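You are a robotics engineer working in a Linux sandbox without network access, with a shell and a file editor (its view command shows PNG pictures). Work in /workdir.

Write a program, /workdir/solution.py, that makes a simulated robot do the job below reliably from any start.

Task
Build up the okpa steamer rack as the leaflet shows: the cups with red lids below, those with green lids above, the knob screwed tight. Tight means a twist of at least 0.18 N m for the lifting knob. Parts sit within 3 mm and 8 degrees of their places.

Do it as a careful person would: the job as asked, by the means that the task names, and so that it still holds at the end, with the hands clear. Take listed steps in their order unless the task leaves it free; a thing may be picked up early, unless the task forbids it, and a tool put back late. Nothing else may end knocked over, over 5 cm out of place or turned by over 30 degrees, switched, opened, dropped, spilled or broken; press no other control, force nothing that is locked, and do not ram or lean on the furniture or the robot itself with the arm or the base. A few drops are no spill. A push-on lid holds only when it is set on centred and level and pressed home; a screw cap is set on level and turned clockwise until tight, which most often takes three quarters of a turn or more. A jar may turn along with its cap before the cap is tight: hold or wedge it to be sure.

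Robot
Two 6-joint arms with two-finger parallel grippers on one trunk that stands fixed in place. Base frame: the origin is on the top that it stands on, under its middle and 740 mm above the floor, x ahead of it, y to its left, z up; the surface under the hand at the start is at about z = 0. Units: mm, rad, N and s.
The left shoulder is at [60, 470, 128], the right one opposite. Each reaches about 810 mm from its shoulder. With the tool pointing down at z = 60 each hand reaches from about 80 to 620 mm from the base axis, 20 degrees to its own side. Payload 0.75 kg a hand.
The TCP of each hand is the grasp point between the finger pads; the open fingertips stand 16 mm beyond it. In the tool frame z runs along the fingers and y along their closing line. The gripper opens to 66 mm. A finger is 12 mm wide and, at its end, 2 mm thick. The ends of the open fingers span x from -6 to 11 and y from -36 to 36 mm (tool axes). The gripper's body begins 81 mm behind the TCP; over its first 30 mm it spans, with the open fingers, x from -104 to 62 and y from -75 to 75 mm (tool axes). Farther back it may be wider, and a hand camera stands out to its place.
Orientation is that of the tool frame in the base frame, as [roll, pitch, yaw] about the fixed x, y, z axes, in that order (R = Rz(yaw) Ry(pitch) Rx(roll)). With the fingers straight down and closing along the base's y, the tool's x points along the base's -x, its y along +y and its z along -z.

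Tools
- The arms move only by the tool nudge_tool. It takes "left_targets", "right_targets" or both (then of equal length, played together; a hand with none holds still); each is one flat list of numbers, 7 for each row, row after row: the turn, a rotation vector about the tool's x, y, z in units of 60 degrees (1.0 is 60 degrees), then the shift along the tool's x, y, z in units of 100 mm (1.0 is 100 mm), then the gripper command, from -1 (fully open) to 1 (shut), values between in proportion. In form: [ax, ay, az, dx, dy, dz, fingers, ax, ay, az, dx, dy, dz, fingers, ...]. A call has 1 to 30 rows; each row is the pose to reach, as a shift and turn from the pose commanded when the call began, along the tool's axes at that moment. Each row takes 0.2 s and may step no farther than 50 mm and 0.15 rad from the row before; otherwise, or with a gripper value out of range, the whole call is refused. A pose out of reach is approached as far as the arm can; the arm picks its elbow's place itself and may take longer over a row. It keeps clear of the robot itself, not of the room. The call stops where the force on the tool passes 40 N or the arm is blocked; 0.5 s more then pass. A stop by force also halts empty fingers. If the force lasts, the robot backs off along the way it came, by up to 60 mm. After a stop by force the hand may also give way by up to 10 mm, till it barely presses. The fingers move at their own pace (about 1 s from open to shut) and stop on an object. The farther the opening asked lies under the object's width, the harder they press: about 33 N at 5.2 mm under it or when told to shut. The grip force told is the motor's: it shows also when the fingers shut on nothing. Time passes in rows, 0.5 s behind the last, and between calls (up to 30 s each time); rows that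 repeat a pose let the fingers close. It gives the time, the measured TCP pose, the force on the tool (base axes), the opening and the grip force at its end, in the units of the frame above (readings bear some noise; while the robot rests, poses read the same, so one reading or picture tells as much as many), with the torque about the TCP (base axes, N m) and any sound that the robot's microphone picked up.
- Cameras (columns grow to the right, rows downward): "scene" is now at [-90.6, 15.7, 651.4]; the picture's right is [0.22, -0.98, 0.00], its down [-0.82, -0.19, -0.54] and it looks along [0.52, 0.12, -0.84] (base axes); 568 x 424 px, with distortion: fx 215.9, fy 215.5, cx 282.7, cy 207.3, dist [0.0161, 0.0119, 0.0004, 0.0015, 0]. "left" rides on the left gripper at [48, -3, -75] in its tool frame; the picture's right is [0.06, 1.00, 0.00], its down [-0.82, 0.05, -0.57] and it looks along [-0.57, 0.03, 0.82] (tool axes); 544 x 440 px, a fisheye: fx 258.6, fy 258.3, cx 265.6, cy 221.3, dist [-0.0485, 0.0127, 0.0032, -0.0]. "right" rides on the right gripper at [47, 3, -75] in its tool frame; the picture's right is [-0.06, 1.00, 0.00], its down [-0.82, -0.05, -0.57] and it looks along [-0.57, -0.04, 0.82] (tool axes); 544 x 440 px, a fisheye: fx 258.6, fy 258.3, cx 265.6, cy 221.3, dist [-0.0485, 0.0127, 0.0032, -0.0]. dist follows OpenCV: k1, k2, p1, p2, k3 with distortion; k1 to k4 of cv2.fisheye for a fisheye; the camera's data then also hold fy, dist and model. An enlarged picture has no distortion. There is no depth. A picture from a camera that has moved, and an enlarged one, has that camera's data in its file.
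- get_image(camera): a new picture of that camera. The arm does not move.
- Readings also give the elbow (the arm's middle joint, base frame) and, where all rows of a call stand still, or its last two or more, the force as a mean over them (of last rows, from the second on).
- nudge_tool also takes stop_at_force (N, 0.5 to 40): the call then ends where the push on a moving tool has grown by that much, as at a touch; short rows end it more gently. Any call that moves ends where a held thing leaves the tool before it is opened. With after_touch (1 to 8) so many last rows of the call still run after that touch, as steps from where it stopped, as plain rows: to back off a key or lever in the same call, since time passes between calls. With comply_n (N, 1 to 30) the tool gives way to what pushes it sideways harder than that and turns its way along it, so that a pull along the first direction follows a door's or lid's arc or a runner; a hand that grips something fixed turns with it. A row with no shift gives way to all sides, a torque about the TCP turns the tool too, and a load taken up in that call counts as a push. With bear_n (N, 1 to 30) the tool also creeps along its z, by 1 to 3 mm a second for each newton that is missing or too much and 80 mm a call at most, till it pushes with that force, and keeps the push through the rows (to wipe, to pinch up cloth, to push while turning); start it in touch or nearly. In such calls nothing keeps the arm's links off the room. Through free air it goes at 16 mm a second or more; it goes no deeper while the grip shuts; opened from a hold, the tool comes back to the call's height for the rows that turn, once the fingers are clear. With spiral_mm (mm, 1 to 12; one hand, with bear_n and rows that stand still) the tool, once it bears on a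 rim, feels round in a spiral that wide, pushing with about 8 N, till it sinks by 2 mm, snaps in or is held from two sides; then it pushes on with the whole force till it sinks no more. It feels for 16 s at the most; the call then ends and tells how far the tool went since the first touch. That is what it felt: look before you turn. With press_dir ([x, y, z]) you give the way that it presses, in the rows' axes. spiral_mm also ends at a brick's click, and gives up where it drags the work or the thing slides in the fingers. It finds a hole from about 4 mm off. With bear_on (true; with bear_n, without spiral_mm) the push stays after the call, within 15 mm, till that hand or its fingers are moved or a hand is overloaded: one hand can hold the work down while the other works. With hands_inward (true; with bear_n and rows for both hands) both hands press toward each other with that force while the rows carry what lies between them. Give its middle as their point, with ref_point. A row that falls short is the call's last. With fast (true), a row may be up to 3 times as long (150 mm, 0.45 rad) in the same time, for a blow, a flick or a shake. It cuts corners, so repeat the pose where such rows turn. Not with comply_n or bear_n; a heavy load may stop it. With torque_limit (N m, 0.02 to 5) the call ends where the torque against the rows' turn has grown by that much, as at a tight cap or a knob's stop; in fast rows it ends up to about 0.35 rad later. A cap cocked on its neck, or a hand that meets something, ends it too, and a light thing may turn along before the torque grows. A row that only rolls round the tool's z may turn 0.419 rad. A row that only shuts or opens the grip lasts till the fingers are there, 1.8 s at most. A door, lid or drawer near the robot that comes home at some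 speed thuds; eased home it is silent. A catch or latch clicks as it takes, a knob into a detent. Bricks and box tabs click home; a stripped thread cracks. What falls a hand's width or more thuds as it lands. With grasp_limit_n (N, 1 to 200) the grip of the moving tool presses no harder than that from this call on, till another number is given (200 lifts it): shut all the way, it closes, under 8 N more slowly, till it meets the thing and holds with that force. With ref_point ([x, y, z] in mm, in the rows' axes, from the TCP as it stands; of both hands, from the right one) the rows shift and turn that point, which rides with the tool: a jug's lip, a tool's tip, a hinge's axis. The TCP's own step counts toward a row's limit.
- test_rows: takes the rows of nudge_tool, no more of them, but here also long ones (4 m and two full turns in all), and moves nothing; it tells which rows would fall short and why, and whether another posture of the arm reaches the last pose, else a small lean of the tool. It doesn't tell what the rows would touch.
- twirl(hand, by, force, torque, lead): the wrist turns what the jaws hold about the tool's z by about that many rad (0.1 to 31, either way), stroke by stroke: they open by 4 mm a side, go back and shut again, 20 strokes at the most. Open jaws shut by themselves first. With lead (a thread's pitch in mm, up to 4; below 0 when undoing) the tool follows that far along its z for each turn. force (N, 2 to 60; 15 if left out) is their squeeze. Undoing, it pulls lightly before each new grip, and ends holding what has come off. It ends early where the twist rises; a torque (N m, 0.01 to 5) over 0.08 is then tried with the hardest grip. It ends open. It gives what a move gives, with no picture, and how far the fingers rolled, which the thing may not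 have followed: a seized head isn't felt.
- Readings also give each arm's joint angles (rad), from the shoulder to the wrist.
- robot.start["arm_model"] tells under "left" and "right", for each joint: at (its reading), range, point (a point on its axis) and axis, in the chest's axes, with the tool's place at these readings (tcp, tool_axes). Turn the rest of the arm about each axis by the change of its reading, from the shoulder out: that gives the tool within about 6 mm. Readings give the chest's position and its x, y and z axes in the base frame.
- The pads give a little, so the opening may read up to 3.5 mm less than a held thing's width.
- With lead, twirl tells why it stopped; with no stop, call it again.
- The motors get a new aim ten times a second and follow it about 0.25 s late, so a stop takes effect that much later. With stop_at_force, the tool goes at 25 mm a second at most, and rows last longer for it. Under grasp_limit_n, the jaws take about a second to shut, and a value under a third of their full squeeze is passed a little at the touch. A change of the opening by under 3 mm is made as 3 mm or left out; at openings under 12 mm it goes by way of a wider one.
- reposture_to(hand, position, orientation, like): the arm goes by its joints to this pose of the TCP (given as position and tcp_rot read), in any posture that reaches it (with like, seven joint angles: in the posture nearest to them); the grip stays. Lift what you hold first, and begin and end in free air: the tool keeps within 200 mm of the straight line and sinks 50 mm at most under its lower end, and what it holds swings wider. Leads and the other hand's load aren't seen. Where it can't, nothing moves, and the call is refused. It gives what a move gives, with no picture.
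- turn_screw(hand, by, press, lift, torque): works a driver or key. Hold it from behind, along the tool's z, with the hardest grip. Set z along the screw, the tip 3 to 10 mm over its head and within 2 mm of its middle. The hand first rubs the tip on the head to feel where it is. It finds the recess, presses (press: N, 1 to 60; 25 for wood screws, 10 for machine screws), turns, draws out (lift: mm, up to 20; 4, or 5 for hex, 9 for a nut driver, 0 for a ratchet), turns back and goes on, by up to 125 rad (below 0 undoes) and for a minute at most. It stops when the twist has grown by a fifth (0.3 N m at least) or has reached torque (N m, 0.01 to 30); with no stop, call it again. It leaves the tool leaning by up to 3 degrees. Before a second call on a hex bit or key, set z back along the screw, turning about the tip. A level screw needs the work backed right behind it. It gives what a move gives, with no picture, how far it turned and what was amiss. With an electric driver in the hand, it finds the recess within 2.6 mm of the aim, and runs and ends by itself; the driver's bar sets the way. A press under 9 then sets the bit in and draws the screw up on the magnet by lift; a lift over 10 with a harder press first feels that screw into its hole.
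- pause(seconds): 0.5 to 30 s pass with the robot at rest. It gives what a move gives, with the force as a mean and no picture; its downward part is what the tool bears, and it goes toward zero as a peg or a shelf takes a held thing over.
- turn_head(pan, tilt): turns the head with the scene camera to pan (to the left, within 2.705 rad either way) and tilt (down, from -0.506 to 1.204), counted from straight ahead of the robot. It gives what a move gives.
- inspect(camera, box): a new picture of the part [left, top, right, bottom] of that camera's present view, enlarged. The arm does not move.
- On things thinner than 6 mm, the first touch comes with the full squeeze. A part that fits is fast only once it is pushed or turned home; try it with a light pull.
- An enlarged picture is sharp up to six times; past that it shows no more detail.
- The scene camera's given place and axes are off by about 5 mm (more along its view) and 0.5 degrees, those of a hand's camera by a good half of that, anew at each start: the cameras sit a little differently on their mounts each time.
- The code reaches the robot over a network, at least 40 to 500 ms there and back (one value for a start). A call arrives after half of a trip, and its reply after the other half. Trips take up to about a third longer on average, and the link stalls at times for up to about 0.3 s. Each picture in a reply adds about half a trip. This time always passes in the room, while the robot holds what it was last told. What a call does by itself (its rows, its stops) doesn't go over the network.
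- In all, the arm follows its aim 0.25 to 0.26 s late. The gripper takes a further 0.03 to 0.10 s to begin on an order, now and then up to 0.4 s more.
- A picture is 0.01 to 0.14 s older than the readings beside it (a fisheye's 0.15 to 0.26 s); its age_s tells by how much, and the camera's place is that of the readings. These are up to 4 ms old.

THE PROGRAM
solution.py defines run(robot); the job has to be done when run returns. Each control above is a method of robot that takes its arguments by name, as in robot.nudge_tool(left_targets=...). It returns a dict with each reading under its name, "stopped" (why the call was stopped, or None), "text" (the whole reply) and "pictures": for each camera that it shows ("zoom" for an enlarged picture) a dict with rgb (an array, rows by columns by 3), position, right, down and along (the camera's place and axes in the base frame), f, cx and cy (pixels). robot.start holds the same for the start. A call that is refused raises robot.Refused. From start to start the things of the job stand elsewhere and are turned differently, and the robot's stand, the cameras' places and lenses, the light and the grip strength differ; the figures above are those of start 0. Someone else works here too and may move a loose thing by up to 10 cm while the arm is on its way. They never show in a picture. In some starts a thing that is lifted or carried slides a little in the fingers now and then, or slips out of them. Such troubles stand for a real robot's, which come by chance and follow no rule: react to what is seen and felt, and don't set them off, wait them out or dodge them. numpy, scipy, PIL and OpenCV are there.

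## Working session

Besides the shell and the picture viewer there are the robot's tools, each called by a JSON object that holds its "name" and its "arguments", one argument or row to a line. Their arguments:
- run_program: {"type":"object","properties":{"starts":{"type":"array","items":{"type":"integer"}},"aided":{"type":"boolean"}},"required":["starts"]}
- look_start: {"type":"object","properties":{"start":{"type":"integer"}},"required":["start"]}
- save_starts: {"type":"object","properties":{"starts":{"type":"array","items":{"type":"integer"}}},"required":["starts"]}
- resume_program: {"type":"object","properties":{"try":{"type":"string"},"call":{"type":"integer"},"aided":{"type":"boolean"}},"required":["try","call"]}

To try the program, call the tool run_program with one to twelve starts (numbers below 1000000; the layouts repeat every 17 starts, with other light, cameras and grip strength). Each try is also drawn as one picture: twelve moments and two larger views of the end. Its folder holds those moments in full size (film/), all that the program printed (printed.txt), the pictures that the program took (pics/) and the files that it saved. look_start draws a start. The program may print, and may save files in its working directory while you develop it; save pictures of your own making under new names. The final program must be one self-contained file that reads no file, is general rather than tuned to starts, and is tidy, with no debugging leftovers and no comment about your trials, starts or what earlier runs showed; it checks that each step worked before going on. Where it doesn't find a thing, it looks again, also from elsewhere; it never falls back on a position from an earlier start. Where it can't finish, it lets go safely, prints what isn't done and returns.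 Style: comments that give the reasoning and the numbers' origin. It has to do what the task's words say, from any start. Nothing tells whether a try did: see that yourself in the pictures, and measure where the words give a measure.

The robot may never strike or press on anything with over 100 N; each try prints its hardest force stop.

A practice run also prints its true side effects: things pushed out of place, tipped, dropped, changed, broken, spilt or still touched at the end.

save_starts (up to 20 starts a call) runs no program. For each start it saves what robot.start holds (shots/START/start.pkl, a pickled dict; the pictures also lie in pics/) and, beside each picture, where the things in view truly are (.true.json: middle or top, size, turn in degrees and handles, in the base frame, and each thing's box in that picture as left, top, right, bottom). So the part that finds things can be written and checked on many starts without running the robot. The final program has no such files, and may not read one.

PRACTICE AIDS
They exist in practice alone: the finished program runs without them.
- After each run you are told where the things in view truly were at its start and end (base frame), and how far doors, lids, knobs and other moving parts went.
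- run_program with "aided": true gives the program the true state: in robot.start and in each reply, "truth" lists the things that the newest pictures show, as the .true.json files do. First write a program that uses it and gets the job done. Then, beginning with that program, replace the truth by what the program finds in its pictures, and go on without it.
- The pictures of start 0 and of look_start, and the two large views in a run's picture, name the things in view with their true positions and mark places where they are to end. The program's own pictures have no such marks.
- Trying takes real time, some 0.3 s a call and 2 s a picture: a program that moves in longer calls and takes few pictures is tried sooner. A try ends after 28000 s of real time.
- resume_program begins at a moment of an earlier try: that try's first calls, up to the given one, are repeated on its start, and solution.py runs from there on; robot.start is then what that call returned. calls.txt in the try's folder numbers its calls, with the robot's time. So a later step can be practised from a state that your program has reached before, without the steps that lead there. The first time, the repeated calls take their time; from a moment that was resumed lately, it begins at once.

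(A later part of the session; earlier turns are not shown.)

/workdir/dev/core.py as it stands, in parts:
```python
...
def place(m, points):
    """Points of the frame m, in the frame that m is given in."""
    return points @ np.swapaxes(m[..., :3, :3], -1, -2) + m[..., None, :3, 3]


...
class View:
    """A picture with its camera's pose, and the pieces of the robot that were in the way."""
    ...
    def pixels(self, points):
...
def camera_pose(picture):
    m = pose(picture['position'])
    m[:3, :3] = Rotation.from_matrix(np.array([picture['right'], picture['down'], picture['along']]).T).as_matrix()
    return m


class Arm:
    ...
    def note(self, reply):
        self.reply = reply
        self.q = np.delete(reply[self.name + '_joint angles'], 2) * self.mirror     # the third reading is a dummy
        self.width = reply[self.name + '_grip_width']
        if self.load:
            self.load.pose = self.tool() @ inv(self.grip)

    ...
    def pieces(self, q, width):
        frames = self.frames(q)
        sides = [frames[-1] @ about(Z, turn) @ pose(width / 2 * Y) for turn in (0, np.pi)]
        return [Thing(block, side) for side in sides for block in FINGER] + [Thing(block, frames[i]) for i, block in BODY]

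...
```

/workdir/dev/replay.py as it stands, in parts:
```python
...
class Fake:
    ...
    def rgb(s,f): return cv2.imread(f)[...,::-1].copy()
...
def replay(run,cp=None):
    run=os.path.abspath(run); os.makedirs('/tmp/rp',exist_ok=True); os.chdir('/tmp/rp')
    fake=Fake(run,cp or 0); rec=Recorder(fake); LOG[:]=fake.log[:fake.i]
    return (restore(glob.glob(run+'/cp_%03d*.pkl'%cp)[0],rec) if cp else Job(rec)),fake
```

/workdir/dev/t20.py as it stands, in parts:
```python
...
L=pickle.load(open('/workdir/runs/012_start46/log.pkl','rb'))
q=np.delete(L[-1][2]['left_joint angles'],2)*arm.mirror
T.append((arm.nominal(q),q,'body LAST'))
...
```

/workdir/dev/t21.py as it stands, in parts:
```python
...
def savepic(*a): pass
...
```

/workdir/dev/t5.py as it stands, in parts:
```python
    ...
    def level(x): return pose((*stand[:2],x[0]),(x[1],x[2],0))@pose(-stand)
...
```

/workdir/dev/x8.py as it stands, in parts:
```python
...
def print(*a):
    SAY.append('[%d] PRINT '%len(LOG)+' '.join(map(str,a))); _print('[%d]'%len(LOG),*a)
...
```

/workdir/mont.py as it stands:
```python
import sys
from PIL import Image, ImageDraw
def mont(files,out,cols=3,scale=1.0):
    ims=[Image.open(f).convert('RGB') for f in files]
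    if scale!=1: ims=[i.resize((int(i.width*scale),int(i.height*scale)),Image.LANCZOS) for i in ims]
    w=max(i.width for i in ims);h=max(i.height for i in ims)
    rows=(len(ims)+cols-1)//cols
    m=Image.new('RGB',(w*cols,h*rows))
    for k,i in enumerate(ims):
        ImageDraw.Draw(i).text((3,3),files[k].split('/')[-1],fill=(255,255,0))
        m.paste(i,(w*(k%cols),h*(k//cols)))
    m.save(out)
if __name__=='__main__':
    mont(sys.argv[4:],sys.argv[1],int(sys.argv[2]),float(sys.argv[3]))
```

```bash
cd /workdir && cat src/g_job.py
```

```text
# --------------------------------------------------------------------- job

# Postures for Arm.posture. Parked, a hand hides none of the table from the scene camera.
# The lookouts pass over all the parts, and move every joint well, so that its zero can be told from the others'.
PARK = (0, 270, 260, 0, 0)
LOOKOUTS = [(10, 300, 230, 0, 0), (5, 380, 190, 10, 80), (30, 330, 220, -10, -90), (55, 420, 240, 15, -100),
            (60, 450, 230, 35, 0), (62, 440, 235, 0, 110), (80, 280, 210, -5, 50), (20, 350, 190, 30, 0),
            (45, 480, 240, 20, 0)]
PITCH = 1.0     # of the stud's thread
STROKE = 4.6    # leaves the wrist, which turns 6.1 in all, room for the last twist
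SNUG = .12      # the twist that shows the knob to be down; it runs down its thread with less than 0.1
TWIST = .35     # well over the 0.18 asked, as friction blurs the reading; and under the 0.5 that the rack stands unheld


def parked(arm, q):
    return abs(q - arm.posture(*PARK)).max() < .1


class Job:
    def __init__(self, robot):
        self.robot, self.room = robot, Room(robot)
        self.setbacks = 0       # since the rack last grew
        self.tight = False

    def travel(self, arm, q):
        """Takes an arm through the air to q, with the other one out of its way. A tight way goes by the parking place."""
        if not parked(arm, q):
            for other in self.room.arms:
                if other is not arm:
                    self.park(other)
            if len(arm.sightings) >= 5:
                self.room.check_rack()
        arm.rise()
        spare, way = way_to(self.room, arm, q)
        if spare < 0 and not parked(arm, q):
            self.park(arm)
            spare, way = way_to(self.room, arm, q)
        if spare < -10:
            raise Trouble(f'there is no free way for the {arm.name} arm')
        arm.hover = None
        arm.follow(way, rest=3)
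        arm.hover = arm.tool(q)

    def park(self, arm):
        if not parked(arm, arm.q):
            self.travel(arm, arm.posture(*PARK))

    def tour(self, arm, wanted):
        """Looks round with a hand's camera, till the arm is calibrated and no wanted part is missing."""
        room = self.room
        for lookout in LOOKOUTS:
            calibrated = len(arm.sightings) >= 7
            if calibrated and not set(wanted) & set(room.missing()):
                break
            if way_to(room, arm, arm.posture(*lookout))[0] < 0:
                continue
            self.travel(arm, arm.posture(*lookout))
            view = room.hand_view(arm)
            if not calibrated:
                covariance = locate(view, wide(room.things))
                if covariance is None:
                    continue
                arm.learn(view.pose, covariance)
            room.search(plan_view([view]), [view])
        if not parked(arm, arm.q):
            self.park(arm)
            room.survey()       # the tour took a while

    def look_over(self):
        """Finds out how things stand: at the start, and after anything went wrong."""
        room = self.room
        for arm in sorted(room.arms, key=lambda arm: -abs(arm.q - arm.posture(*PARK)).max()):
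            arm.note(self.robot.pause(seconds=1))       # fingers that lost their part have shut by now
            if arm.load and arm.width < HOLDS[arm.load.kind].width - 6:
                room.things.remove(arm.load)
                arm.load = None
            if not arm.load and arm.opening == 0:
                arm.jaws(min(arm.width + 20, OPEN))
            self.park(arm)
        room.survey()
        if not room.rack:
            raise Trouble('the stand is not to be seen')
        if not any(arm.sightings for arm in room.arms):
            room.set_level()
        for arm in room.arms:
            if not any(arm.load for arm in room.arms):
                self.tour(arm, [room.next_kind()] if len(room.rack) > 1 else PARTS)
            if len(arm.sightings) < 5:
                raise Trouble(f'the {arm.name} hand has not seen enough to be calibrated')
        for thing in room.loose_parts():
            room.accept(thing)

    def take(self, move):
        room, arm, thing, hold = self.room, move.arm, move.thing, HOLDS[move.thing.kind]
        thing.pose = thing.origin = move.start
        arm.opening = hold.opening
        self.travel(arm, arm.joints(backed(thing.pose @ move.grip, rise_for(room, thing.pose))))
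        for height, doubt in ((32, 3), (0, .7)):
            drift = room.look(arm, thing, doubt)
            if thing.support < THERE:
                room.things.remove(thing)
                arm.rise()
                view = room.hand_view(arm)      # it may have gone where the rack hides it from the scene camera
                room.search(plan_view([view]), [view])
                raise Trouble(f'the {thing.kind} is no longer where it was')
            goal = backed(drift @ thing.pose @ move.grip, height)
            arm.follow(arm.line(goal, 12))
        arm.trim(goal, 1.5)
        arm.jaws(0, hold.force)
        if abs(arm.width - hold.width) > 4:
            raise Trouble(f'the fingers closed to {arm.width:.0f} mm on the {thing.kind}')
        arm.load, arm.grip = thing, move.grip
        arm.rise()
        room.look(arm, thing, 2)

    def sight(self, arm):
        """Measures the load against the rack; returns the stand's pose."""
        room = self.room
        room.look(arm, arm.load, rack=True)
        if not room.rack_shows() or arm.load.support < .55:     # the fingers shade it
            raise Trouble(f'the rack or the {arm.load.kind} over it is not where it was')
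        return room.rack[0].pose

    def thread(self, arm, seat, narrows, through):
        """Gets the load over the stud, by dips. It must be truest at the height narrows, and get below through."""
        def height():
            return (inv(self.room.rack[0].pose) @ arm.load.pose)[2, 3]

        entry = lifted(seat, narrows - seat[2, 3])
        arm.follow(arm.arc(arm.dipped(arm.joints(self.sight(arm) @ entry @ arm.grip), narrows - STUD_TOP - 21), stride=5))
        arm.dip(7)      # this takes up the shoulder's play, which shakes the other joints loose
        for _ in range(3):
            if arm.trim(self.sight(arm) @ entry @ arm.grip, .8):
                break
        # Where it catches, it is slid about under the dip's light push: 8 mm press with some 12 N.
        for x, y, turn in ((0, 0, 0), (0, 0, 0), (1.5, 0, 3), (-1.5, 0, -3), (0, 1.5, 3), (0, -1.5, -3)):
            aim = pose((x, y, 0), (0, 0, turn * DEG)) @ entry @ arm.grip
            while height() > through:
                arm.trim(self.room.rack[0].pose @ aim, .8)
                if arm.dip(8) < 2.5:
                    break
            if height() <= through:
                return
            self.sight(arm)
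        raise Trouble(f'the {arm.load.kind} does not go onto the rod')

    def let_down(self, arm, goal):
        """Lowers the load till it rests, lets go and rises."""
        thing = arm.load
        for _ in range(3):
            arm.follow(arm.line(lifted(goal, -2) @ arm.grip, 6))
            if (thing.pose - goal)[2, 3] < 1.5:
                break
        arm.load = None
        arm.jaws(HOLDS[thing.kind].opening)
        thing.pose = goal
        arm.rise()

    def put_in(self, arm, goal):
        """Puts the load into its place in the rack."""
        room, thing = self.room, arm.load
        seat = inv(room.rack[0].pose) @ goal
        self.travel(arm, arm.joints(lifted(goal, rise_for(room, goal)) @ arm.grip))
        if thing.kind == 'knob':
            self.thread(arm, seat, STUD_TOP, THREAD_TOP + 4)
        elif on_rod(room, goal):
            self.thread(arm, seat, ROD_TOP, SQUARE_TOP - 3)
        else:
            arm.follow(arm.line(self.sight(arm) @ lifted(seat, CUP_SHOULDER + 12) @ arm.grip, 12))
            arm.trim(self.sight(arm) @ lifted(seat, CUP_SHOULDER + 12) @ arm.grip, 2)
        self.let_down(arm, room.rack[0].pose @ seat)
        room.look(arm, thing, 1, rack=True)
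        if not room.accept(thing):
            raise Trouble(f'the {thing.kind} does not sit in its place')
        self.setbacks = 0

    def put_down(self, arm, goals=()):
        """Sets the load down outside the rack: at one of the goals, or else wherever it can."""
        room, thing = self.room, arm.load
        goal = plan_put(room, arm, goals)
        if goal is None:
            goal = plan_put(room, arm, [thing.origin, *rests(room, thing), *rests(room, thing, lying=True)])
        if goal is None:
            raise Trouble(f'there is no place to set the {thing.kind} down')
        self.travel(arm, arm.joints(backed(goal @ arm.grip, rise_for(room, goal))))
        room.look(arm, thing)
        self.let_down(arm, goal)
        room.look(arm, thing, 2)
        if thing.support < THERE:
            raise Trouble(f'the {thing.kind} did not stay where it was set down')

    def add_part(self):
        """Moves one part: into the rack if it can."""
        room = self.room
        arm, goals = next((arm for arm in room.arms if arm.load), None), room.places()
        if arm is None:
            if not room.loose_parts(room.next_kind()):
                room.settle_for(room.next_kind())
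            move = plan_next(room, self.setbacks)
            self.take(move)
            arm, goals = move.arm, move.goals
        elif self.setbacks % 2 == 0:        # a second failure with this grip: the part is better taken anew
            return self.put_down(arm)
        goal = plan_put(room, arm, room.places()) if arm.load.kind == room.next_kind() else None
        if goal is None:
            self.put_down(arm, goals)
        else:
            self.put_in(arm, goal)

    def straddle(self, arm):
        """Sets the open fingers round the knob, along its axis. They lean only as far as the reach demands."""
        room = self.room

        def tool(height, lean):
            at = place(room.rack[-1].pose, (ROD_TOP + 24 + height - room.rack[-1].seat[2, 3]) * Z)[0]
            x, y, _ = at - arm.foot[:3, 3]
            return pose(at, np.arctan2(y, x) * Z) @ about(Y, -lean * DEG) @ DOWN

        leans = [lean for lean in range(0, 12, 2) if stretch(arm, arm.joints(tool(0, lean))) < REACH]
        if not leans:
            raise Trouble('the knob is too far off to be turned')
        arm.opening = HOLDS['knob'].opening
        self.travel(arm, arm.joints(tool(45, leans[0] + 10)))
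        for height in (18, 0):
            drift = room.look(arm, rack=True)
            if not room.rack_shows():
                raise Trouble('the rack is not where it was')
            goal = drift @ tool(height, leans[0] + height / 4.5)
            arm.follow(arm.line(goal, 6))
        arm.trim(goal, 1)

    def stroke(self, arm, angle):
        """Grips the knob anew and turns it, clockwise if angle is positive. Tells whether it met resistance."""
        knob = self.room.rack[-1]
        arm.jaws(48)
        arm.roll(-angle / 2 - arm.q[5])
        arm.jaws(0, 15 if angle > 0 else 200)
        before = arm.q[5]
        resists = arm.roll(angle, .2, torque_limit=SNUG if angle > 0 else 2 * TWIST)
        knob.seat[2, 3] = np.clip(knob.seat[2, 3] - PITCH * (arm.q[5] - before) / (2 * np.pi), ROD_TOP, THREAD_TOP)
        return resists

    def knob_is_down(self, arm):
        room, knob = self.room, self.room.rack[-1]
        room.look(arm, rack=True)
        knob.seat[2, 3] = (inv(room.rack[0].pose) @ knob.pose)[2, 3]
        return room.rack_shows() and knob.seat[2, 3] < ROD_TOP + 1.5

    def tighten(self):
        """Runs the knob down its six turns, sees that it bears on the hub, and only then twists it hard."""
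        room = self.room
        arm = min(room.arms, key=lambda arm: norm((room.rack[0].pose - arm.foot)[:2, 3]))
        self.straddle(arm)
        if not any(self.stroke(arm, STROKE) and self.knob_is_down(arm) for _ in range(12)):
            for _ in range(int((THREAD_TOP - room.rack[-1].seat[2, 3]) / PITCH * 2 * np.pi / STROKE) + 1):
                self.stroke(arm, -STROKE)       # it may have started askew; undone, it settles on the stud anew
            raise Trouble('the knob does not run down')
        arm.jaws(0)
        twisted = arm.roll(.7, .03, torque_limit=TWIST - .03 * min(self.setbacks, 4))
        arm.jaws(48)
        arm.roll(-arm.q[5])
        if not twisted:
            raise Trouble('the knob, the rack or the grip gave way before the twist was reached')
        self.tight = True
        self.park(arm)
        room.check_rack()

    def work(self):
        unsure = True
        for _ in range(60):     # 13 steps, and a good allowance for detours and second tries
            try:
                if unsure:
                    self.look_over()
                    unsure = False
                if self.room.next_kind():
                    self.add_part()
                elif not self.tight:
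                    self.tighten()
                else:
                    return
            except (Trouble, self.robot.Refused) as trouble:
                print(f'Looking again: {trouble}.')
                unsure = True
                self.setbacks += 1
                if self.setbacks > 8:
                    return

    def leave(self):
        """Lets go safely and takes the hands clear."""
        for arm in self.room.arms:
            try:
                if arm.load:
                    self.put_down(arm)
                self.park(arm)
            except (Trouble, self.robot.Refused) as trouble:
                print(f'The {arm.name} hand could not be cleared: {trouble}.')


def run(robot):
    job = Job(robot)
    job.work()
    job.leave()
    left = ORDER[max(len(job.room.rack) - 1, 0):] + ['tightening the knob'] * (not job.tight)
    print('Not done: ' + ', '.join(left) + '.' if left else 'The rack is built and its knob is tight.')
```

```bash
cd /workdir && cat dev/rec.py dev/x8.py dev/replay.py dev/build.py dev/dbg.py dev/x12.py; ls runs/021_start64 | head -100
```

```text
# ---- development only: recorder, checkpoints, overlays
import pickle, time, os, io
LOG=[]
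SAY=[]
def say(*a):
    SAY.append('[%d] '%len(LOG)+' '.join(map(str,a)))
    if 'End' in globals(): print(SAY[-1])
def finish():
    pickle.dump(LOG,open('log.pkl','wb')); open('say.txt','w').write('\n'.join(SAY)+'\n')
class Recorder:
    def __init__(s,robot): s.r=robot; s.start=robot.start; s.Refused=robot.Refused; s.truth=robot.start.get('truth'); pickle.dump(dict(robot.start,pictures={k:{a:b for a,b in p.items() if a!='rgb'} for k,p in robot.start['pictures'].items()}),open('start.pkl','wb'))
    def __getattr__(s,name):
        f=getattr(s.r,name)
        def call(**kw):
            r=f(**kw); small=dict(r); small['pictures']={k:{a:b for a,b in p.items() if a!='rgb'} for k,p in r.get('pictures',{}).items()}
            LOG.append((name,kw,small))
            if r.get('truth'): s.truth=r['truth']
            if r.get('sound'): say('SOUND',r['sound'])
            if r.get('stopped') and 'torque grew' not in r['stopped']: say('STOP',name,r['stopped'])
            return r
        return call
_blocks=FINGER+[b for _,b in BODY]
class _P(pickle.Pickler):
    def persistent_id(s,o):
        if isinstance(o,Recorder): return 'robot'
        if isinstance(o,Shape):
            for k,v in SHAPES.items():
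                if v is o: return k
        if isinstance(o,type) and o.__name__ in('Job','Room','Arm','Thing','View','Block'): return 'class '+o.__name__
class _U(pickle.Unpickler):
    def persistent_load(s,i): return s.robot if i=='robot' else globals().get('_'+i[6:],globals()[i[6:]]) if i.startswith('class ') else SHAPES[i]
def checkpoint(job,tag=''):
    with open('cp_%03d%s.pkl'%(len(LOG),tag),'wb') as f: _P(f).dump(job)
def restore(path,robot):
    u=_U(open(path,'rb')); u.robot=robot; return u.load()
_fit=fit; LAST={}
def fit(views,things,freedoms,others=(),span=8):
    LAST.update(views=views,things=things,others=others); return _fit(views,things,freedoms,others,span)
_look=Room.look
def look(self,arm,part=None,*a,**k):
    r0=self.rack[0].pose; p0=part.pose if part else None; g0=arm.grip
    d=_look(self,arm,part,*a,**k)
    ims=[overlay(v,self.rack*k.get('rack',0)+([part] if part else []),LAST['others'],1) for v in LAST['views']]
    H=max(i.shape[0] for i in ims); savepic('look_%03d.jpg'%len(LOG),np.hstack([np.pad(i,((0,H-i.shape[0]),(0,0),(0,0))) for i in ims]))
    if VERBOSE:
        g=gap(arm.tool(),inv(d)@arm.tool()); o='look %s drift %s %s'%(arm.name[0],g[:3].round(1),(g[3:]/DEG).round(1))
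        if k.get('rack'): g=gap(r0,self.rack[0].pose); o+=' | stand %.2f by %s %s'%(sum(t.support*t.shown for t in self.rack)/sum(t.shown for t in self.rack),g[:3].round(1),(g[3:]/DEG).round(1))
        if part and part is arm.load: g=gap(np.eye(4),inv(arm.grip)@g0); o+=' | load %.2f by %s %s'%(arm.load.support,g[:3].round(1),(g[3:]/DEG).round(1))
        elif part: g=gap(p0,part.pose); o+=' | %s %.2f by %s %s'%(part.kind,part.support,g[:3].round(1),(g[3:]/DEG).round(1))
        elif self.rack[-1].kind=='knob': o+=' | knob %.2f %s'%(self.rack[-1].support,P(inv(self.rack[0].pose)@self.rack[-1].pose))
        say(o)
    return d
Room.look=look
_follow=Arm.follow
def follow(self,path,*a,**k):
    _follow(self,path,*a,**k)
    if VERBOSE>1:
        g=gap(self.tool(path[-1]),self.tool()); say('move',self.name[0],len(path),'z %.1f'%self.tool()[2,3],'miss',g[:3].round(1),(g[3:]/DEG).round(1),'F',self.reply[self.name+'_ft_force'],'w',self.width,self.reply[self.name+'_grip_force'])
Arm.follow=follow
VERBOSE=1
def sounds():
    for i,(n,k,r) in enumerate(LOG):
        if r.get('sound') or r.get('sounds'): print('sound',i+1,r.get('sound') or r.get('sounds'))
_dip=Arm.dip
def dip(self,d):
    r=_dip(self,d)
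    if VERBOSE and self.load: say('dip %.0f -> %.1f'%(d,r),P(inv(JOB[0].room.rack[0].pose)@self.load.pose),self.reply[self.name+'_ft_force'])
    return r
Arm.dip=dip
JOB=[]
_accept=Room.accept
def accept(self,thing):
    if thing.kind==self.next_kind():
        off=min((inv(g)@thing.pose for g in self.places()),key=lambda m:norm(m[:3,3]))
        if norm(off[:3,3])<60: say('ACCEPT?',thing.kind,'%.2f'%thing.support,P(off))
    return _accept(self,thing)
Room.accept=accept
_trim=Arm.trim
def trim(self,goal,within):
    n=len(LOG); f=lambda:(lambda g:'%s %s'%(g[:2].round(1),(g[3:]/DEG).round(1)))(gap(self.tool(self.dipped(self.q,(self.tool()-goal)[2,3])),goal))
    a=f(); r=_trim(self,goal,within)
    if VERBOSE and len(LOG)>n: say('trim',len(LOG)-n,a,'->',f())
    return r
Arm.trim=trim
_roll=Arm.roll
def roll(self,angle,*a,**k):
    q=self.q; r=_roll(self,angle,*a,**k)
    if k: say('roll %.1f went %.2f'%(angle,self.q[5]-q[5]),k,r,P(self.tool()),self.width,self.reply[self.name+'_ft_force'],[(x['centre'],x['yaw']) for x in self.reply.get('truth') or [] if 'knob' in x['name'] or 'stand' in x['name']])
    return r
Arm.roll=roll
# full run with logging
_add=Job.add_part
def add_part(self):
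    checkpoint(self); _add(self)
Job.add_part=add_part
_tighten=Job.tighten
def tighten(self):
    checkpoint(self); _tighten(self)
Job.tighten=tighten
_take=Job.take
def take(self,mv):
    say('TAKE',mv.thing.kind,mv.arm.name,'cost %.1f'%mv.cost,'at',P(mv.start),'lean %.0f'%np.degrees(np.arctan2(np.cross(mv.grip[:3,2],mv.grip[:3,1])[2],-mv.grip[2,2])),'t %.0f'%mv.arm.reply['time_s'],'real %.0f cpu %.0f'%(time.time()-T0,time.process_time()))
    _take(self,mv); say('width',mv.arm.width)
Job.take=take
_over=Job.look_over
def look_over(self):
    checkpoint(self,'o'); _over(self); r=self.room
    say('SEEN missing',r.missing(),'sightings',[len(a.sightings) for a in r.arms],' '.join('%s(%d,%d,%d%s)'%(t.kind[0],*t.middle,'' if tilt(t.pose)<.1 else ' t%d'%np.degrees(tilt(t.pose))) for t in r.things if t not in r.rack[1:]))
    savepic('plan_%03d.jpg'%len(LOG),overlay(r.plan,r.things,(),1))
Job.look_over=look_over
_print=print
def print(*a):
    SAY.append('[%d] PRINT '%len(LOG)+' '.join(map(str,a))); _print('[%d]'%len(LOG),*a)
T0=time.time()
_run=run; _Job=Job
def truth(rec,*keys): return [(x['name'][:9],x['centre'],x['yaw'],x['tilt']) for x in rec.truth or [] if any(k in x['name'] for k in keys)]
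def twirl_log(rec):
    for i,(n,k,r) in enumerate(LOG):
        if n=='twirl': print(i+1,k,[l for l in r['text'].split('\n') if not l.startswith(('left_','right_','chest','head'))],r['stopped'],[(x['name'][:9],x['centre'],x['yaw']) for x in r.get('truth') or [] if 'knob' in x['name'] or 'stand' in x['name']])
def run(robot):
    global Job
    rec=Recorder(robot)
    job=restore(RESUME,rec) if 'RESUME' in globals() else _Job(rec); JOB.append(job)
    try:
        Job=lambda robot: job
        _cls=_Job
        _run(rec)
    finally:
        twirl_log(rec); print('real %.0f cpu %.0f'%(time.time()-T0,time.process_time())); finish()
"""offline replay of a run: from replay import *; job,rec=replay('runs/008_start46', cp=None)"""
import sys,glob,json,os,pickle
sys.path.insert(0,'/workdir/dev')
exec(open('/workdir/dev/core.py').read()); exec(open('/workdir/dev/dbg.py').read()); exec(open('/workdir/dev/rec.py').read())
class End(Exception): pass
class Fake:
    class Refused(Exception): pass
    def __init__(s,run,at=0):
        s.run=run; s.log=pickle.load(open(run+'/log.pkl','rb')); s.i=at
        s.files=sorted(glob.glob(run+'/pics/*.png')); s.byc={}
        k=len(s.files)-sum(len(r['pictures']) for n,kw,r in s.log)
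        for i,(n,kw,r) in enumerate(s.log):
            for c in r['pictures']: s.byc[i,c]=s.files[k]; k+=1
        s.start=s.first()
    def rgb(s,f): return cv2.imread(f)[...,::-1].copy()
    def first(s):
        st=pickle.load(open(s.run+'/start.pkl','rb'))
        for c,p in st['pictures'].items():
            f=glob.glob(s.run+'/pics/000_%s.png'%c)
            if f: p['rgb']=s.rgb(f[0])
        return st
    def __getattr__(s,name):
        def call(**kw):
            if s.i>=len(s.log) or s.log[s.i][0]!=name: raise End('log has %s at %d, asked %s'%(s.log[s.i][0] if s.i<len(s.log) else None,s.i,name))
            r=dict(s.log[s.i][2]); r['pictures']={c:dict(p,rgb=s.rgb(s.byc[s.i,c])) for c,p in r['pictures'].items()}; s.i+=1
            return r
        return call
def replay(run,cp=None):
    run=os.path.abspath(run); os.makedirs('/tmp/rp',exist_ok=True); os.chdir('/tmp/rp')
    fake=Fake(run,cp or 0); rec=Recorder(fake); LOG[:]=fake.log[:fake.i]
    return (restore(glob.glob(run+'/cp_%03d*.pkl'%cp)[0],rec) if cp else Job(rec)),fake
"""python3 dev/build.py [driver.py ...] -> solution.py (and dev/core.py without driver)"""
import glob,sys
core=''.join(open(f).read() for f in sorted(glob.glob('/workdir/src/*.py')))
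open('/workdir/dev/core.py','w').write(core)
open('/workdir/solution.py','w').write(core.rstrip('\n')+'\n'+''.join('\n\n'+open(f).read() for f in sys.argv[1:]))
def overlay(view,things,others=(),sc=2,crop=True):
    im=cv2.resize(np.clip(view.rgb,0,255).astype(np.uint8),None,fx=sc,fy=sc,interpolation=cv2.INTER_CUBIC)
    im=(255*(im/255.)**.8).astype(np.uint8)
    for t in things:
        P,uv,n,c,ro,sh=view.outline(t,(*things,*others))
        if not len(uv): continue
        o,w=view.crossings(uv,n,c,3); ok=((abs(o)<1.3)&(w>.2)).any(1)
        for u,k in zip(uv,ok):
            cv2.circle(im,tuple(int(a) for a in ((u+.5)*sc-.5)*16),18,(0,255,255) if k else (255,0,255),-1,cv2.LINE_AA,4)
    return im
def savepic(name,im): cv2.imwrite(name,im[...,::-1],[cv2.IMWRITE_JPEG_QUALITY,90] if name.endswith('jpg') else [])
def P(m): return '[%s | tilt %.2f,%.2f hd %.1f]'%(np.round(m[:3,3],1),np.degrees(m[0,2]),np.degrees(m[1,2]),np.degrees(heading(m)))
np.set_printoptions(precision=2,suppress=True,linewidth=200)
# sets up a test: lays the knob on its side, then turns it (and a cup) upside down
def shove(job,mv):
    job.take(mv); job.put_down(mv.arm,mv.goals); say('NOW',mv.thing.kind,P(mv.thing.pose),mv.thing.support); checkpoint(job,'s')
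def upturned(room,thing): return [pose((*s,0))@resting(thing.shape,np.pi,0) for s in room.free_spots()[:8]]
def via(room,thing):
    for mv in plan_moves(room,thing,thing.pose,rests(room,thing,True)):
        if [m for m in plan_moves(room,thing,mv.goals[0],upturned(room,thing)) if m.cost<22]: return mv
_work=_Job.work
def work(job):
    room=job.room
    if any('stand' in x['name'] and norm(np.array(x['centre'][:2])-(339,150))<3 for x in job.robot.truth):
        try:
            job.look_over()
            for kind in ('knob','red cup'):
                thing=min(room.loose_parts(kind),key=lambda t:abs(t.middle[1]))
                shove(job,via(room,thing))
                shove(job,plan_moves(room,thing,thing.pose,upturned(room,thing))[0])
                room.things.remove(thing)
        except Trouble as e: print('T',e)
    _work(job)
_Job.work=work
calls.txt
cp_000o.pkl
cp_093.pkl
cp_127.pkl
cp_153.pkl
cp_180.pkl
cp_195o.pkl
cp_225.pkl
cp_252.pkl
cp_277.pkl
cp_298o.pkl
cp_312.pkl
cp_331o.pkl
cp_345.pkl
cp_364o.pkl
cp_378.pkl
cp_395o.pkl
cp_409.pkl
cp_428o.pkl
cp_442.pkl
cp_454o.pkl
cp_468.pkl
cp_482o.pkl
cp_496.pkl
cp_515o.pkl
cp_529.pkl
film
film.png
log.pkl
look_097.jpg
look_100.jpg
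look_106.jpg
look_110.jpg
look_114.jpg
look_127.jpg
look_133.jpg
look_136.jpg
look_141.jpg
look_145.jpg
look_148.jpg
look_153.jpg
look_160.jpg
look_163.jpg
look_168.jpg
look_172.jpg
look_175.jpg
look_180.jpg
look_192.jpg
look_235.jpg
look_238.jpg
look_243.jpg
look_247.jpg
look_252.jpg
look_257.jpg
look_260.jpg
look_265.jpg
look_269.jpg
look_272.jpg
look_277.jpg
look_293.jpg
look_296.jpg
look_328.jpg
look_361.jpg
look_392.jpg
look_425.jpg
look_451.jpg
look_479.jpg
look_512.jpg
look_538.jpg
pics
plan_093.jpg
plan_225.jpg
plan_312.jpg
plan_345.jpg
plan_378.jpg
plan_409.jpg
plan_442.jpg
plan_468.jpg
plan_496.jpg
plan_529.jpg
printed.txt
say.txt
solution.py
start.pkl
```

```bash
cd /workdir && cut -c1-330 runs/021_start64/say.txt; python3 mont.py /tmp/m.png 1 1 runs/021_start64/look_192.jpg runs/021_start64/look_293.jpg runs/021_start64/look_296.jpg
```

```text
[93] SEEN missing [] sightings [7, 6] t(418,490,24) t(447,-245,23) s(331,172,78) r(277,342,34) r(242,-163,35) r(153,600,26 t75) r(338,46,24 t75) g(147,312,25) g(155,-264,26 t75) g(157,-14,25 t75) g(381,328,35) k(471,-51,18) s(488,205,24)
[93] TAKE tier left cost 3.7 at [[418.7 490.4   9.2] | tilt 0.05,-0.06 hd 0.3] lean 45 t 105 real 281 cpu 63
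[97] look l drift [ 0.1 -1.5 -0. ] [-0.1 -0.3 -0.2] | tier 0.97 by [-0.1 -0.3 -0. ] [-0.  0.  0.]
[100] look l drift [ 0.3 -2.  -0.3] [-0.1 -0.2 -0.3] | tier 0.97 by [ 0.   0.1 -0. ] [ 0.  0. -0.]
[102] trim 1 [1.6 0.1] [ 0.1 -0.1  0.2] -> [1.1 0.1] [0.1 0.  0.1]
[106] look l drift [ 0.  -0.9 -0.2] [-0.  -0.2 -0.2] | load 0.98 by [-0.7 -0.2  0.7] [0.  0.3 0.7]
[106] width 23.2
[110] look l drift [-0.7 -1.7  0.8] [-0.  -0.1 -0.2] | stand 0.94 by [0.1 0.2 0.2] [-0.   0.1 -0.2] | load 0.98 by [-1.5 -0.3  0. ] [ 0.1 -0.  -0. ]
[112] dip 7 -> 5.6 [[  1.9  -1.2 171.6] | tilt 4.36,-1.06 hd 179.9] [0.8, -0.5, 2.4]
[114] look l drift [-0.5 -1.6  0.6] [ 0.1 -0.1 -0.1] | stand 0.95 by [ 0.1 -0.   0. ] [-0.  -0.  -0.2] | load 0.97 by [0.1 0.2 0.3] [ 0.1 -0.  -0. ]
[115] dip 8 -> 8.5 [[  1.6  -0.8 162.7] | tilt 2.79,-0.74 hd -179.7] [-2.1, 2.1, -0.2]
[116] dip 8 -> 6.4 [[  0.6  -0.7 156.2] | tilt 2.09,-0.49 hd -179.8] [-0.1, 0.1, 1.6]
[117] dip 8 -> 7.1 [[  0.6  -0.7 149.1] | tilt 0.75,-0.22 hd -179.6] [-1.0, 2.1, -1.3]
[118] dip 8 -> 5.7 [[ -0.1  -0.6 143.4] | tilt 0.12,0.01 hd -179.6] [-1.6, 0.8, 1.3]
[119] dip 8 -> 4.8 [[  0.7   0.3 138.6] | tilt -0.85,0.02 hd -179.8] [-3.9, 2.3, 2.1]
[121] trim 2 [ 0.9 -0. ] [ 0.2 -0.1 -0.2] -> [ 0.5 -0.2] [ 0.1 -0.  -0.4]
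[122] dip 8 -> 7.2 [[  0.2   0.7 128.8] | tilt -2.06,0.51 hd -179.8] [-7.8, 6.0, 1.4]
[127] look l drift [-0.3 -2.6  0.4] [-0.1 -0.3 -0.4] | stand 0.95 by [ 0.3 -0.7  0.3] [-0.  -0.   0.1] | tier 0.93 by [ 0.3 -1.   0.3] [ 0.1 -0.1  0.1]
[127] ACCEPT? tier 0.93 [[-0.   0.3  0. ] | tilt 0.06,0.12 hd -180.0]
[128] TAKE red cup left cost 3.0 at [[277.7 342.1   8.3] | tilt -0.19,-0.13 hd -145.1] lean 45 t 218 real 382 cpu 69
[133] look l drift [ 1.1 -0.6 -0. ] [-0.1 -0.   0. ] | red cup 0.99 by [-0.2 -0.5  0.4] [ 0.1 -0.3 -0. ]
[136] look l drift [ 1.4 -0.8 -0.3] [-0.  -0.2 -0. ] | red cup 1.00 by [-0.3  0.1  0. ] [-0.1  0.4  0. ]
[141] look l drift [0. 0. 0.] [0. 0. 0.] | load 0.96 by [-0.1  0.   0.5] [-0.2  0.9  0.2]
[141] width 54.9
[145] look l drift [0.9 0.1 0.2] [-0.1 -0.3 -0. ] | stand 0.98 by [ 0.6  0.3 -0.2] [ 0.   0.1 -0.3] | load 1.00 by [-0.8 -0.4  0.5] [ 0.1 -0.3 -0.1]
[148] look l drift [ 0.8 -0.2  0. ] [-0.  -0.3 -0. ] | stand 0.95 by [-0.3 -0.1  0. ] [-0.  -0.   0.1] | load 0.99 by [ 0.3 -0.3  0.1] [-0.1  0.1  0.1]
[153] look l drift [1.8 0.4 0.8] [-0.3  0.4 -0. ] | stand 0.91 by [ 0.3 -0.2 -0. ] [ 0.  -0.1 -0. ] | red cup 1.00 by [ 0.6 -0.6 -0.3] [ 0.1 -0.4 -0. ]
[153] ACCEPT? red cup 1.00 [[ 0.4 -0.3 -0.1] | tilt -0.24,-0.13 hd -150.0]
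[154] TAKE red cup right cost 5.2 at [[ 242.2 -163.4    9.5] | tilt 0.06,-0.14 hd -67.7] lean 45 t 158 real 445 cpu 73
[160] look r drift [-1.2  0.2  0.5] [-0.  0.  0.] | red cup 0.99 by [-0.3 -0.3  0.5] [-0.2 -0.3  0. ]
[163] look r drift [-1.   0.7  1.3] [-0.2 -0.3 -0. ] | red cup 0.98 by [-0.1  0.1 -0.1] [0.1 0.2 0. ]
[168] look r drift [0.  0.3 1.7] [ 0.  -0.4  0. ] | load 0.99 by [-2.   0.  -1.3] [-0.1  0.7  0.1]
[168] width 54.9
[172] look r drift [ 0.4 -0.2  0.7] [0.  0.2 0.2] | stand 0.93 by [0.2 0.1 0.2] [ 0.1 -0.2 -0.1] | load 0.94 by [ 5.  -0.   4.1] [-2.3 -2.3  2.1]
[175] look r drift [ 0.4 -0.6  0.5] [-0.1  0.   0.1] | stand 0.91 by [-0.1 -0.  -0.4] [-0.1  0.2  0. ] | load 0.94 by [ 0.5  0.  -0.4] [-0.1  0.1 -0.1]
[180] look r drift [0.1 0.4 0.1] [-0.6 -0.1 -0.1] | stand 0.92 by [ 0.2  0.4 -0. ] [0.2 0.1 0.2] | red cup 0.98 by [ 0.2  1.4 -0.2] [ 0.8 -0.6  0.2]
[180] ACCEPT? red cup 0.98 [[-0.4  0.9 -0. ] | tilt -0.56,-0.76 hd -120.0]
[186] TAKE red cup left cost 16.1 at [[177.1 594.   20. ] | tilt -53.33,15.34 hd 164.0] lean 65 t 263 real 527 cpu 85
[192] look l drift [-0.3 -0.7 -0.4] [-0.  0. -0.] | red cup 0.64 by [ 0.4  0.7 -0.6] [ 0.2 -0.4  1.2]
[195] PRINT Looking again: the red cup is no longer where it was.
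[225] SEEN missing [] sightings [7, 7] t(447,-245,23) s(331,171,79) r(337,46,24 t75) g(147,312,25) g(155,-264,26 t75) g(157,-14,25 t75) g(381,328,35) k(471,-51,17) s(488,205,24) r(152,600,26 t75)
[231] TAKE red cup left cost 13.8 at [[341.2  21.4  17.8] | tilt -7.28,54.92 hd 97.5] lean 90 t 334 real 655 cpu 110
[235] look l drift [-0.1 -0.4 -0.5] [ 0.  -0.   0.1] | red cup 0.97 by [-0.7 -0.2  0.7] [ 0.2  0.1 -0.3]
[238] look l drift [ 0.4  0.  -0.3] [ 0.1  0.  -0. ] | red cup 0.88 by [-0.  -0.   0.1] [-0.2 -0.   0. ]
[243] look l drift [ 0. -0. -0.] [ 0.  0. -0.] | load 0.93 by [ 0.2 -0.  -1.3] [ 0.  -0.2  0.3]
[243] width 55.1
[247] look l drift [-0.3 -1.4 -0. ] [-0.1  0.1 -0.1] | load 0.94 by [ 1.1 -0.8 -0.3] [ 0.  -0.   0.3]
[252] look l drift [ 0.2 -0.9 -0.1] [-0.1  0.  -0.1] | red cup 0.97 by [ 0.9 -0.5  0.7] [-0.8  0.8  0.1]
[253] TAKE red cup left cost 4.9 at [[142.  100.6  20. ] | tilt 39.25,39.43 hd 45.1] lean 55 t 407 real 722 cpu 113
[257] look l drift [-0.1 -1.9  0.3] [-0.2  0.1 -0.1] | red cup 0.97 by [ 0.5  0.2 -1.2] [-0.2  0.1  0.3]
[260] look l drift [-0.3 -2.  -1.4] [-0.4  0.4 -0.2] | red cup 0.98 by [ 0. -0.  0.] [ 0.1 -0.2  0.1]
[265] look l drift [-0.4 -2.4 -0.3] [-0.3  0.4 -0.2] | load 0.98 by [ 1.8 -1.4  2.2] [-0.3  0.5  0.5]
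[265] width 55.1
[269] look l drift [ 2.3 -0.9  0.8] [-0.6 -0.4  0.3] | stand 0.94 by [ 0.  0. -0.] [ 0.  -0.1 -0.1] | load 0.98 by [-3.8  0.9  0.8] [-0.  -1.4 -0.7]
[272] look l drift [ 2.4 -1.5  1. ] [-0.6 -0.7  0.3] | stand 0.92 by [-0.1 -0.1  0.2] [-0.   0.   0.2] | load 0.98 by [-0.6 -0.3  0.4] [-0.2 -0.4 -0.3]
[277] look l drift [ 2.4 -1.4  1.3] [-0.1 -0.2  0.5] | stand 0.92 by [ 0.  -0.3  0.3] [-0.1 -0.2 -0.4] | red cup 0.93 by [ 0.4 -0.7  0.7] [ 0.5 -0.6 -0.4]
[277] ACCEPT? red cup 0.93 [[ 0.3 -0.6  0.6] | tilt -0.18,-0.68 hd -0.0]
[288] TAKE red cup left cost 17.5 at [[176.9 593.6  20.4] | tilt -53.34,15.36 hd 163.9] lean 135 t 439 real 810 cpu 124
[293] look l drift [ 0.9 -0.7  0.7] [-0.1 -0.1 -0.1] | red cup 0.71 by [ 0.2  0.4 -0.8] [0.  0.1 0. ]
[296] look l drift [ 0.3 -0.6 -0. ] [-0.1 -0.2  0. ] | red cup 0.52 by [-0.3  0.1 -0.3] [0.2 0.4 0.2]
[298] PRINT Looking again: the red cup is no longer where it was.
[312] SEEN missing [] sightings [7, 7] t(447,-245,23) s(331,171,79) g(147,312,25) g(155,-265,25 t75) g(157,-14,25 t75) g(381,328,35) k(471,-51,17) s(488,205,24) r(152,600,26 t75)
[323] TAKE red cup left cost 15.1 at [[176.9 593.4  20.2] | tilt -53.31,15.29 hd 164.0] lean 75 t 477 real 880 cpu 140
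[328] look l drift [-0.7 -0.7 -0.3] [-0. -0.  0.] | red cup 0.66 by [ 0.5  1.  -0.7] [ 0.1 -0.5  1. ]
[331] PRINT Looking again: the red cup is no longer where it was.
[345] SEEN missing [] sightings [7, 7] t(447,-245,23) s(331,171,79) g(147,312,25) g(155,-265,25 t75) g(157,-14,25 t75) g(381,328,35) k(471,-51,17) s(488,205,24) r(152,600,26 t75)
[356] TAKE red cup left cost 16.0 at [[176.8 593.4  20.3] | tilt -53.32,15.26 hd 164.0] lean 75 t 518 real 940 cpu 155
[361] look l drift [-0.5 -0.8 -0.1] [-0.1 -0.   0. ] | red cup 0.67 by [ 0.6  1.2 -0.9] [ 0.1 -0.7  1. ]
[364] PRINT Looking again: the red cup is no longer where it was.
[378] SEEN missing [] sightings [7, 7] t(447,-245,23) s(331,171,79) g(147,312,25) g(155,-265,26 t75) g(157,-14,25 t75) g(381,328,35) k(471,-51,17) s(488,205,24) r(152,600,26 t75)
[387] TAKE red cup left cost 14.7 at [[176.8 593.4  20.3] | tilt -53.31,15.28 hd 164.0] lean 75 t 561 real 1007 cpu 171
[392] look l drift [-0.4 -1.  -0.3] [-0.1 -0.   0. ] | red cup 0.67 by [ 0.6  1.1 -0.8] [ 0.1 -0.6  1. ]
[395] PRINT Looking again: the red cup is no longer where it was.
[409] SEEN missing [] sightings [7, 7] t(447,-245,23) s(331,171,79) g(147,312,25) g(155,-265,26 t75) g(157,-14,25 t75) g(381,328,35) k(472,-51,17) s(488,205,24) r(152,600,26 t75)
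[420] TAKE red cup left cost 16.5 at [[176.8 593.4  20.3] | tilt -53.31,15.26 hd 164.0] lean 75 t 602 real 1074 cpu 186
[425] look l drift [-0.7 -1.3 -0.5] [-0.1 -0.   0. ] | red cup 0.67 by [ 0.6  1.3 -0.9] [ 0.1 -0.6  1.2]
[428] PRINT Looking again: the red cup is no longer where it was.
[442] SEEN missing [] sightings [7, 7] t(447,-245,23) s(331,171,79) g(147,312,25) g(155,-264,26 t75) g(157,-14,25 t75) g(381,328,35) k(472,-51,17) s(488,205,24) r(152,600,26 t75)
[446] TAKE red cup left cost 14.9 at [[176.9 593.5  20.2] | tilt -53.32,15.29 hd 164.0] lean 75 t 644 real 1139 cpu 198
[451] look l drift [-0.3 -0.9 -0.3] [-0.1 -0.1 -0. ] | red cup 0.66 by [ 0.7  1.2 -0.9] [ 0.1 -0.7  1.2]
[454] PRINT Looking again: the red cup is no longer where it was.
[468] SEEN missing [] sightings [7, 7] t(447,-245,23) s(331,171,79) g(147,312,25) g(155,-264,26 t75) g(157,-14,25 t75) g(381,328,35) k(472,-51,17) s(488,205,24) r(152,600,26 t75)
[474] TAKE red cup left cost 16.9 at [[176.8 593.4  20.3] | tilt -53.31,15.27 hd 164.0] lean 75 t 680 real 1202 cpu 210
[479] look l drift [-0.9 -1.2 -0.4] [-0.1  0.  -0. ] | red cup 0.66 by [ 0.7  1.4 -1.1] [ 0.1 -0.7  1.2]
[482] PRINT Looking again: the red cup is no longer where it was.
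[496] SEEN missing [] sightings [7, 7] t(447,-245,23) s(331,171,79) g(147,312,25) g(155,-264,26 t75) g(157,-14,25 t75) g(381,328,35) k(472,-51,17) s(488,205,23) r(152,600,26 t75)
[507] TAKE red cup left cost 18.7 at [[176.8 593.4  20.3] | tilt -53.32,15.27 hd 164.0] lean 90 t 717 real 1269 cpu 224
[512] look l drift [-1.  -1.3 -0.7] [-0.1 -0.1 -0. ] | red cup 0.67 by [ 0.5  1.  -0.8] [ 0.1 -0.4  0.7]
[515] PRINT Looking again: the red cup is no longer where it was.
[529] SEEN missing [] sightings [7, 7] t(447,-245,23) s(331,171,79) g(147,312,25) g(155,-264,26 t75) g(157,-14,25 t75) g(381,328,35) k(472,-51,17) s(488,205,23) r(152,600,26 t75)
[533] TAKE red cup left cost 17.6 at [[176.8 593.4  20.3] | tilt -53.31,15.30 hd 164.0] lean 75 t 756 real 1327 cpu 233
[538] look l drift [-0.2 -1.1 -0.4] [-0.1 -0.1 -0. ] | red cup 0.66 by [ 0.7  1.3 -1. ] [ 0.1 -0.7  1.2]
[541] PRINT Looking again: the red cup is no longer where it was.
[543] PRINT Not done: red cup, sleeve, tier, green cup, green cup, green cup, green cup, knob, tightening the knob.
[543] PRINT real 1354 cpu 236
```

View /tmp/m.png

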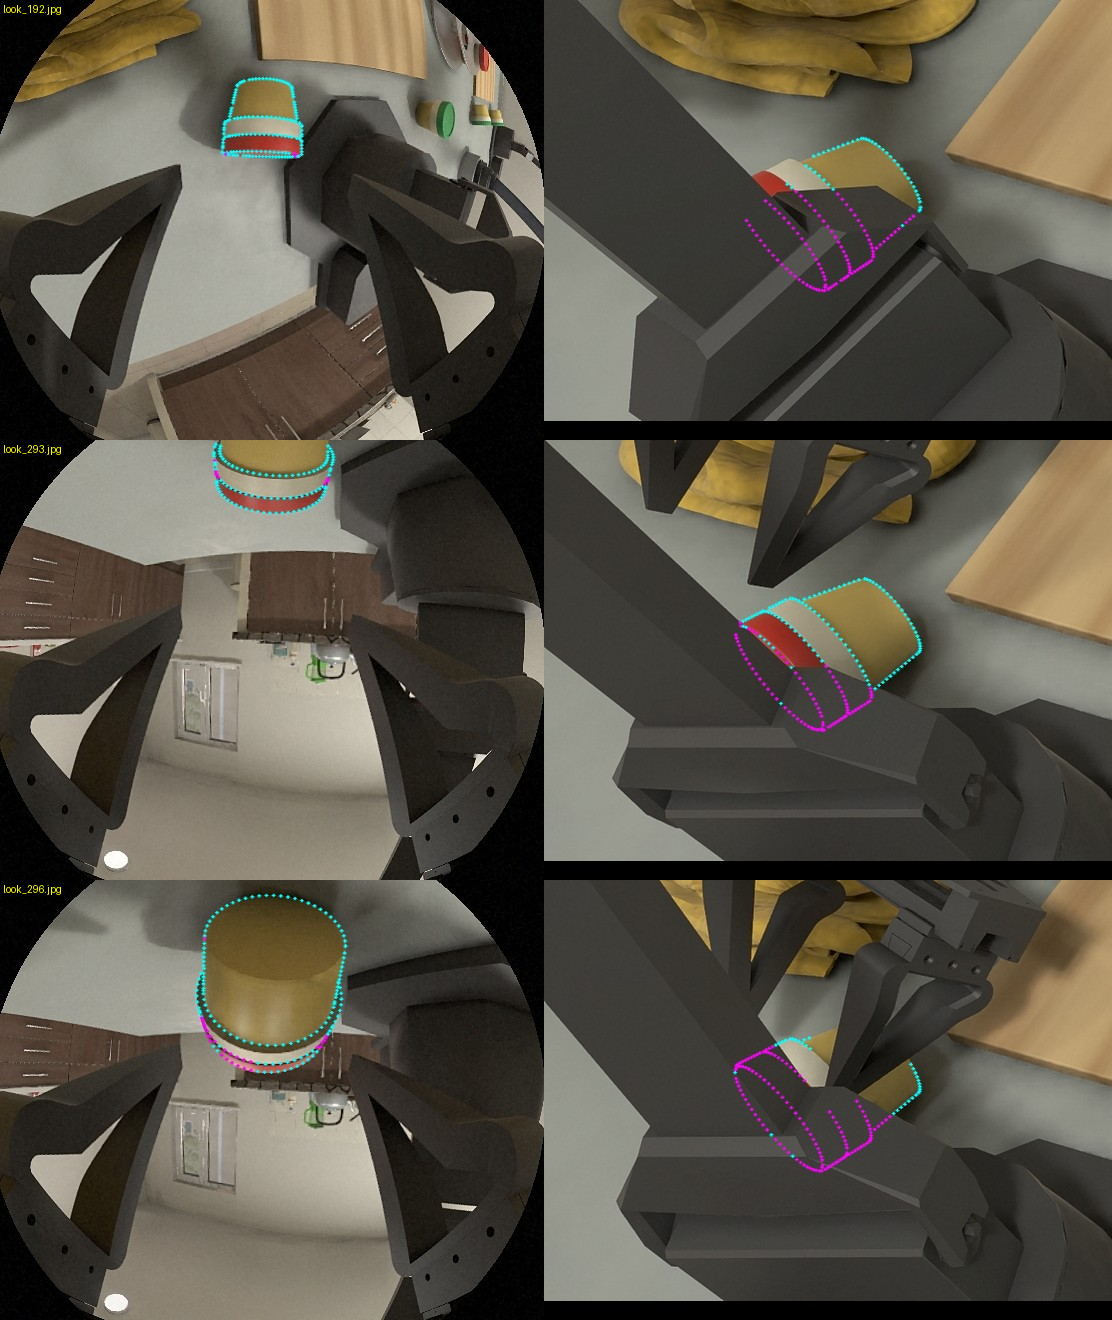

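```bash
cd /workdir && python3 dev/build.py && cat > dev/t31.py <<'EOF'
from replay import *
import sys
run=sys.argv[1]
job,fake=replay(run,int(sys.argv[2]))
room=job.room
cols=[(255,0,0),(0,255,0),(0,128,255),(255,255,0),(255,0,255),(0,255,255),(255,128,0),(255,255,255),(128,128,255),(128,255,128),(255,128,128),(0,0,0)]
out=[]
for n in map(int,sys.argv[3:]):
    i=n-1
    name,kw,r=fake.log[i]
    c=list(r['pictures'])[0]
    p=dict(r['pictures'][c],rgb=fake.rgb(fake.byc[i,c]))
    for j in range(i,-1,-1):
        if 'left_joint angles' in fake.log[j][2]:
            for a in room.arms: a.note(fake.log[j][2])
            break
    v=View(p,room.level@camera_pose(p))
    im=(255*(p['rgb']/255.)**.6).astype(np.uint8)
    for a in room.arms:
        for k,t in enumerate(a.pieces(a.q,a.width)):
            pts=t.skin
            if (place(inv(v.pose),pts)[:,2]<30).any(): continue
            uv=v.pixels(pts)
            if abs(uv).max()>2e4: continue
            cv2.polylines(im,[cv2.convexHull(uv.astype(np.int32))],True,cols[k%12],1,cv2.LINE_AA)
    print(n,name,kw,[np.degrees(a.q).round() for a in room.arms])
    savepic('/tmp/b_%d.png'%n,im); out.append('/tmp/b_%d.png'%n)
os.system('python3 /workdir/mont.py /tmp/m.png 2 1 '+' '.join(out))
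EOF
PYTHONPATH=$PYTHONPATH:dev python3 dev/t31.py runs/021_start64 180 192 293 296 328; ls runs/021_start64/film; sed -n 185,196p runs/021_start64/calls.txt | cut -c1-150
```

```text
192 inspect {'camera': 'scene', 'box': [49, 176, 145, 248]} [array([ 76.,  -7., 124.,  -6.,  91., -90.]), array([ -1., -19., 103.,   0.,  94.,   2.])]
293 inspect {'camera': 'scene', 'box': [49, 176, 145, 248]} [array([  15.,   -1.,  135.,   34.,  100., -153.]), array([ -1., -20., 103.,   0.,  95.,   3.])]
296 inspect {'camera': 'scene', 'box': [49, 176, 145, 248]} [array([  16.,    9.,  137.,   33.,   89., -160.]), array([ -1., -20., 103.,   0.,  95.,   3.])]
328 inspect {'camera': 'scene', 'box': [49, 176, 145, 248]} [array([ 69.,  -6., 123.,   1.,  92., -97.]), array([ -1., -20., 103.,   0.,  95.,   3.])]
00_0s.png
01_25s.png
02_69s.png
03_93s.png
04_126s.png
05_189s.png
06_241s.png
07_335s.png
08_419s.png
09_518s.png
10_715s.png
11_789s.png
185 303.4 s test_rows
186 303.7 s test_rows
187 312.1 s nudge_tool
188 312.4 s inspect
189 317.9 s nudge_tool
190 319.7 s nudge_tool
191 320.0 s get_image
192 320.4 s inspect
193 322.2 s get_image
194 323.7 s inspect
195 324.3 s inspect
196 326.4 s pause
```

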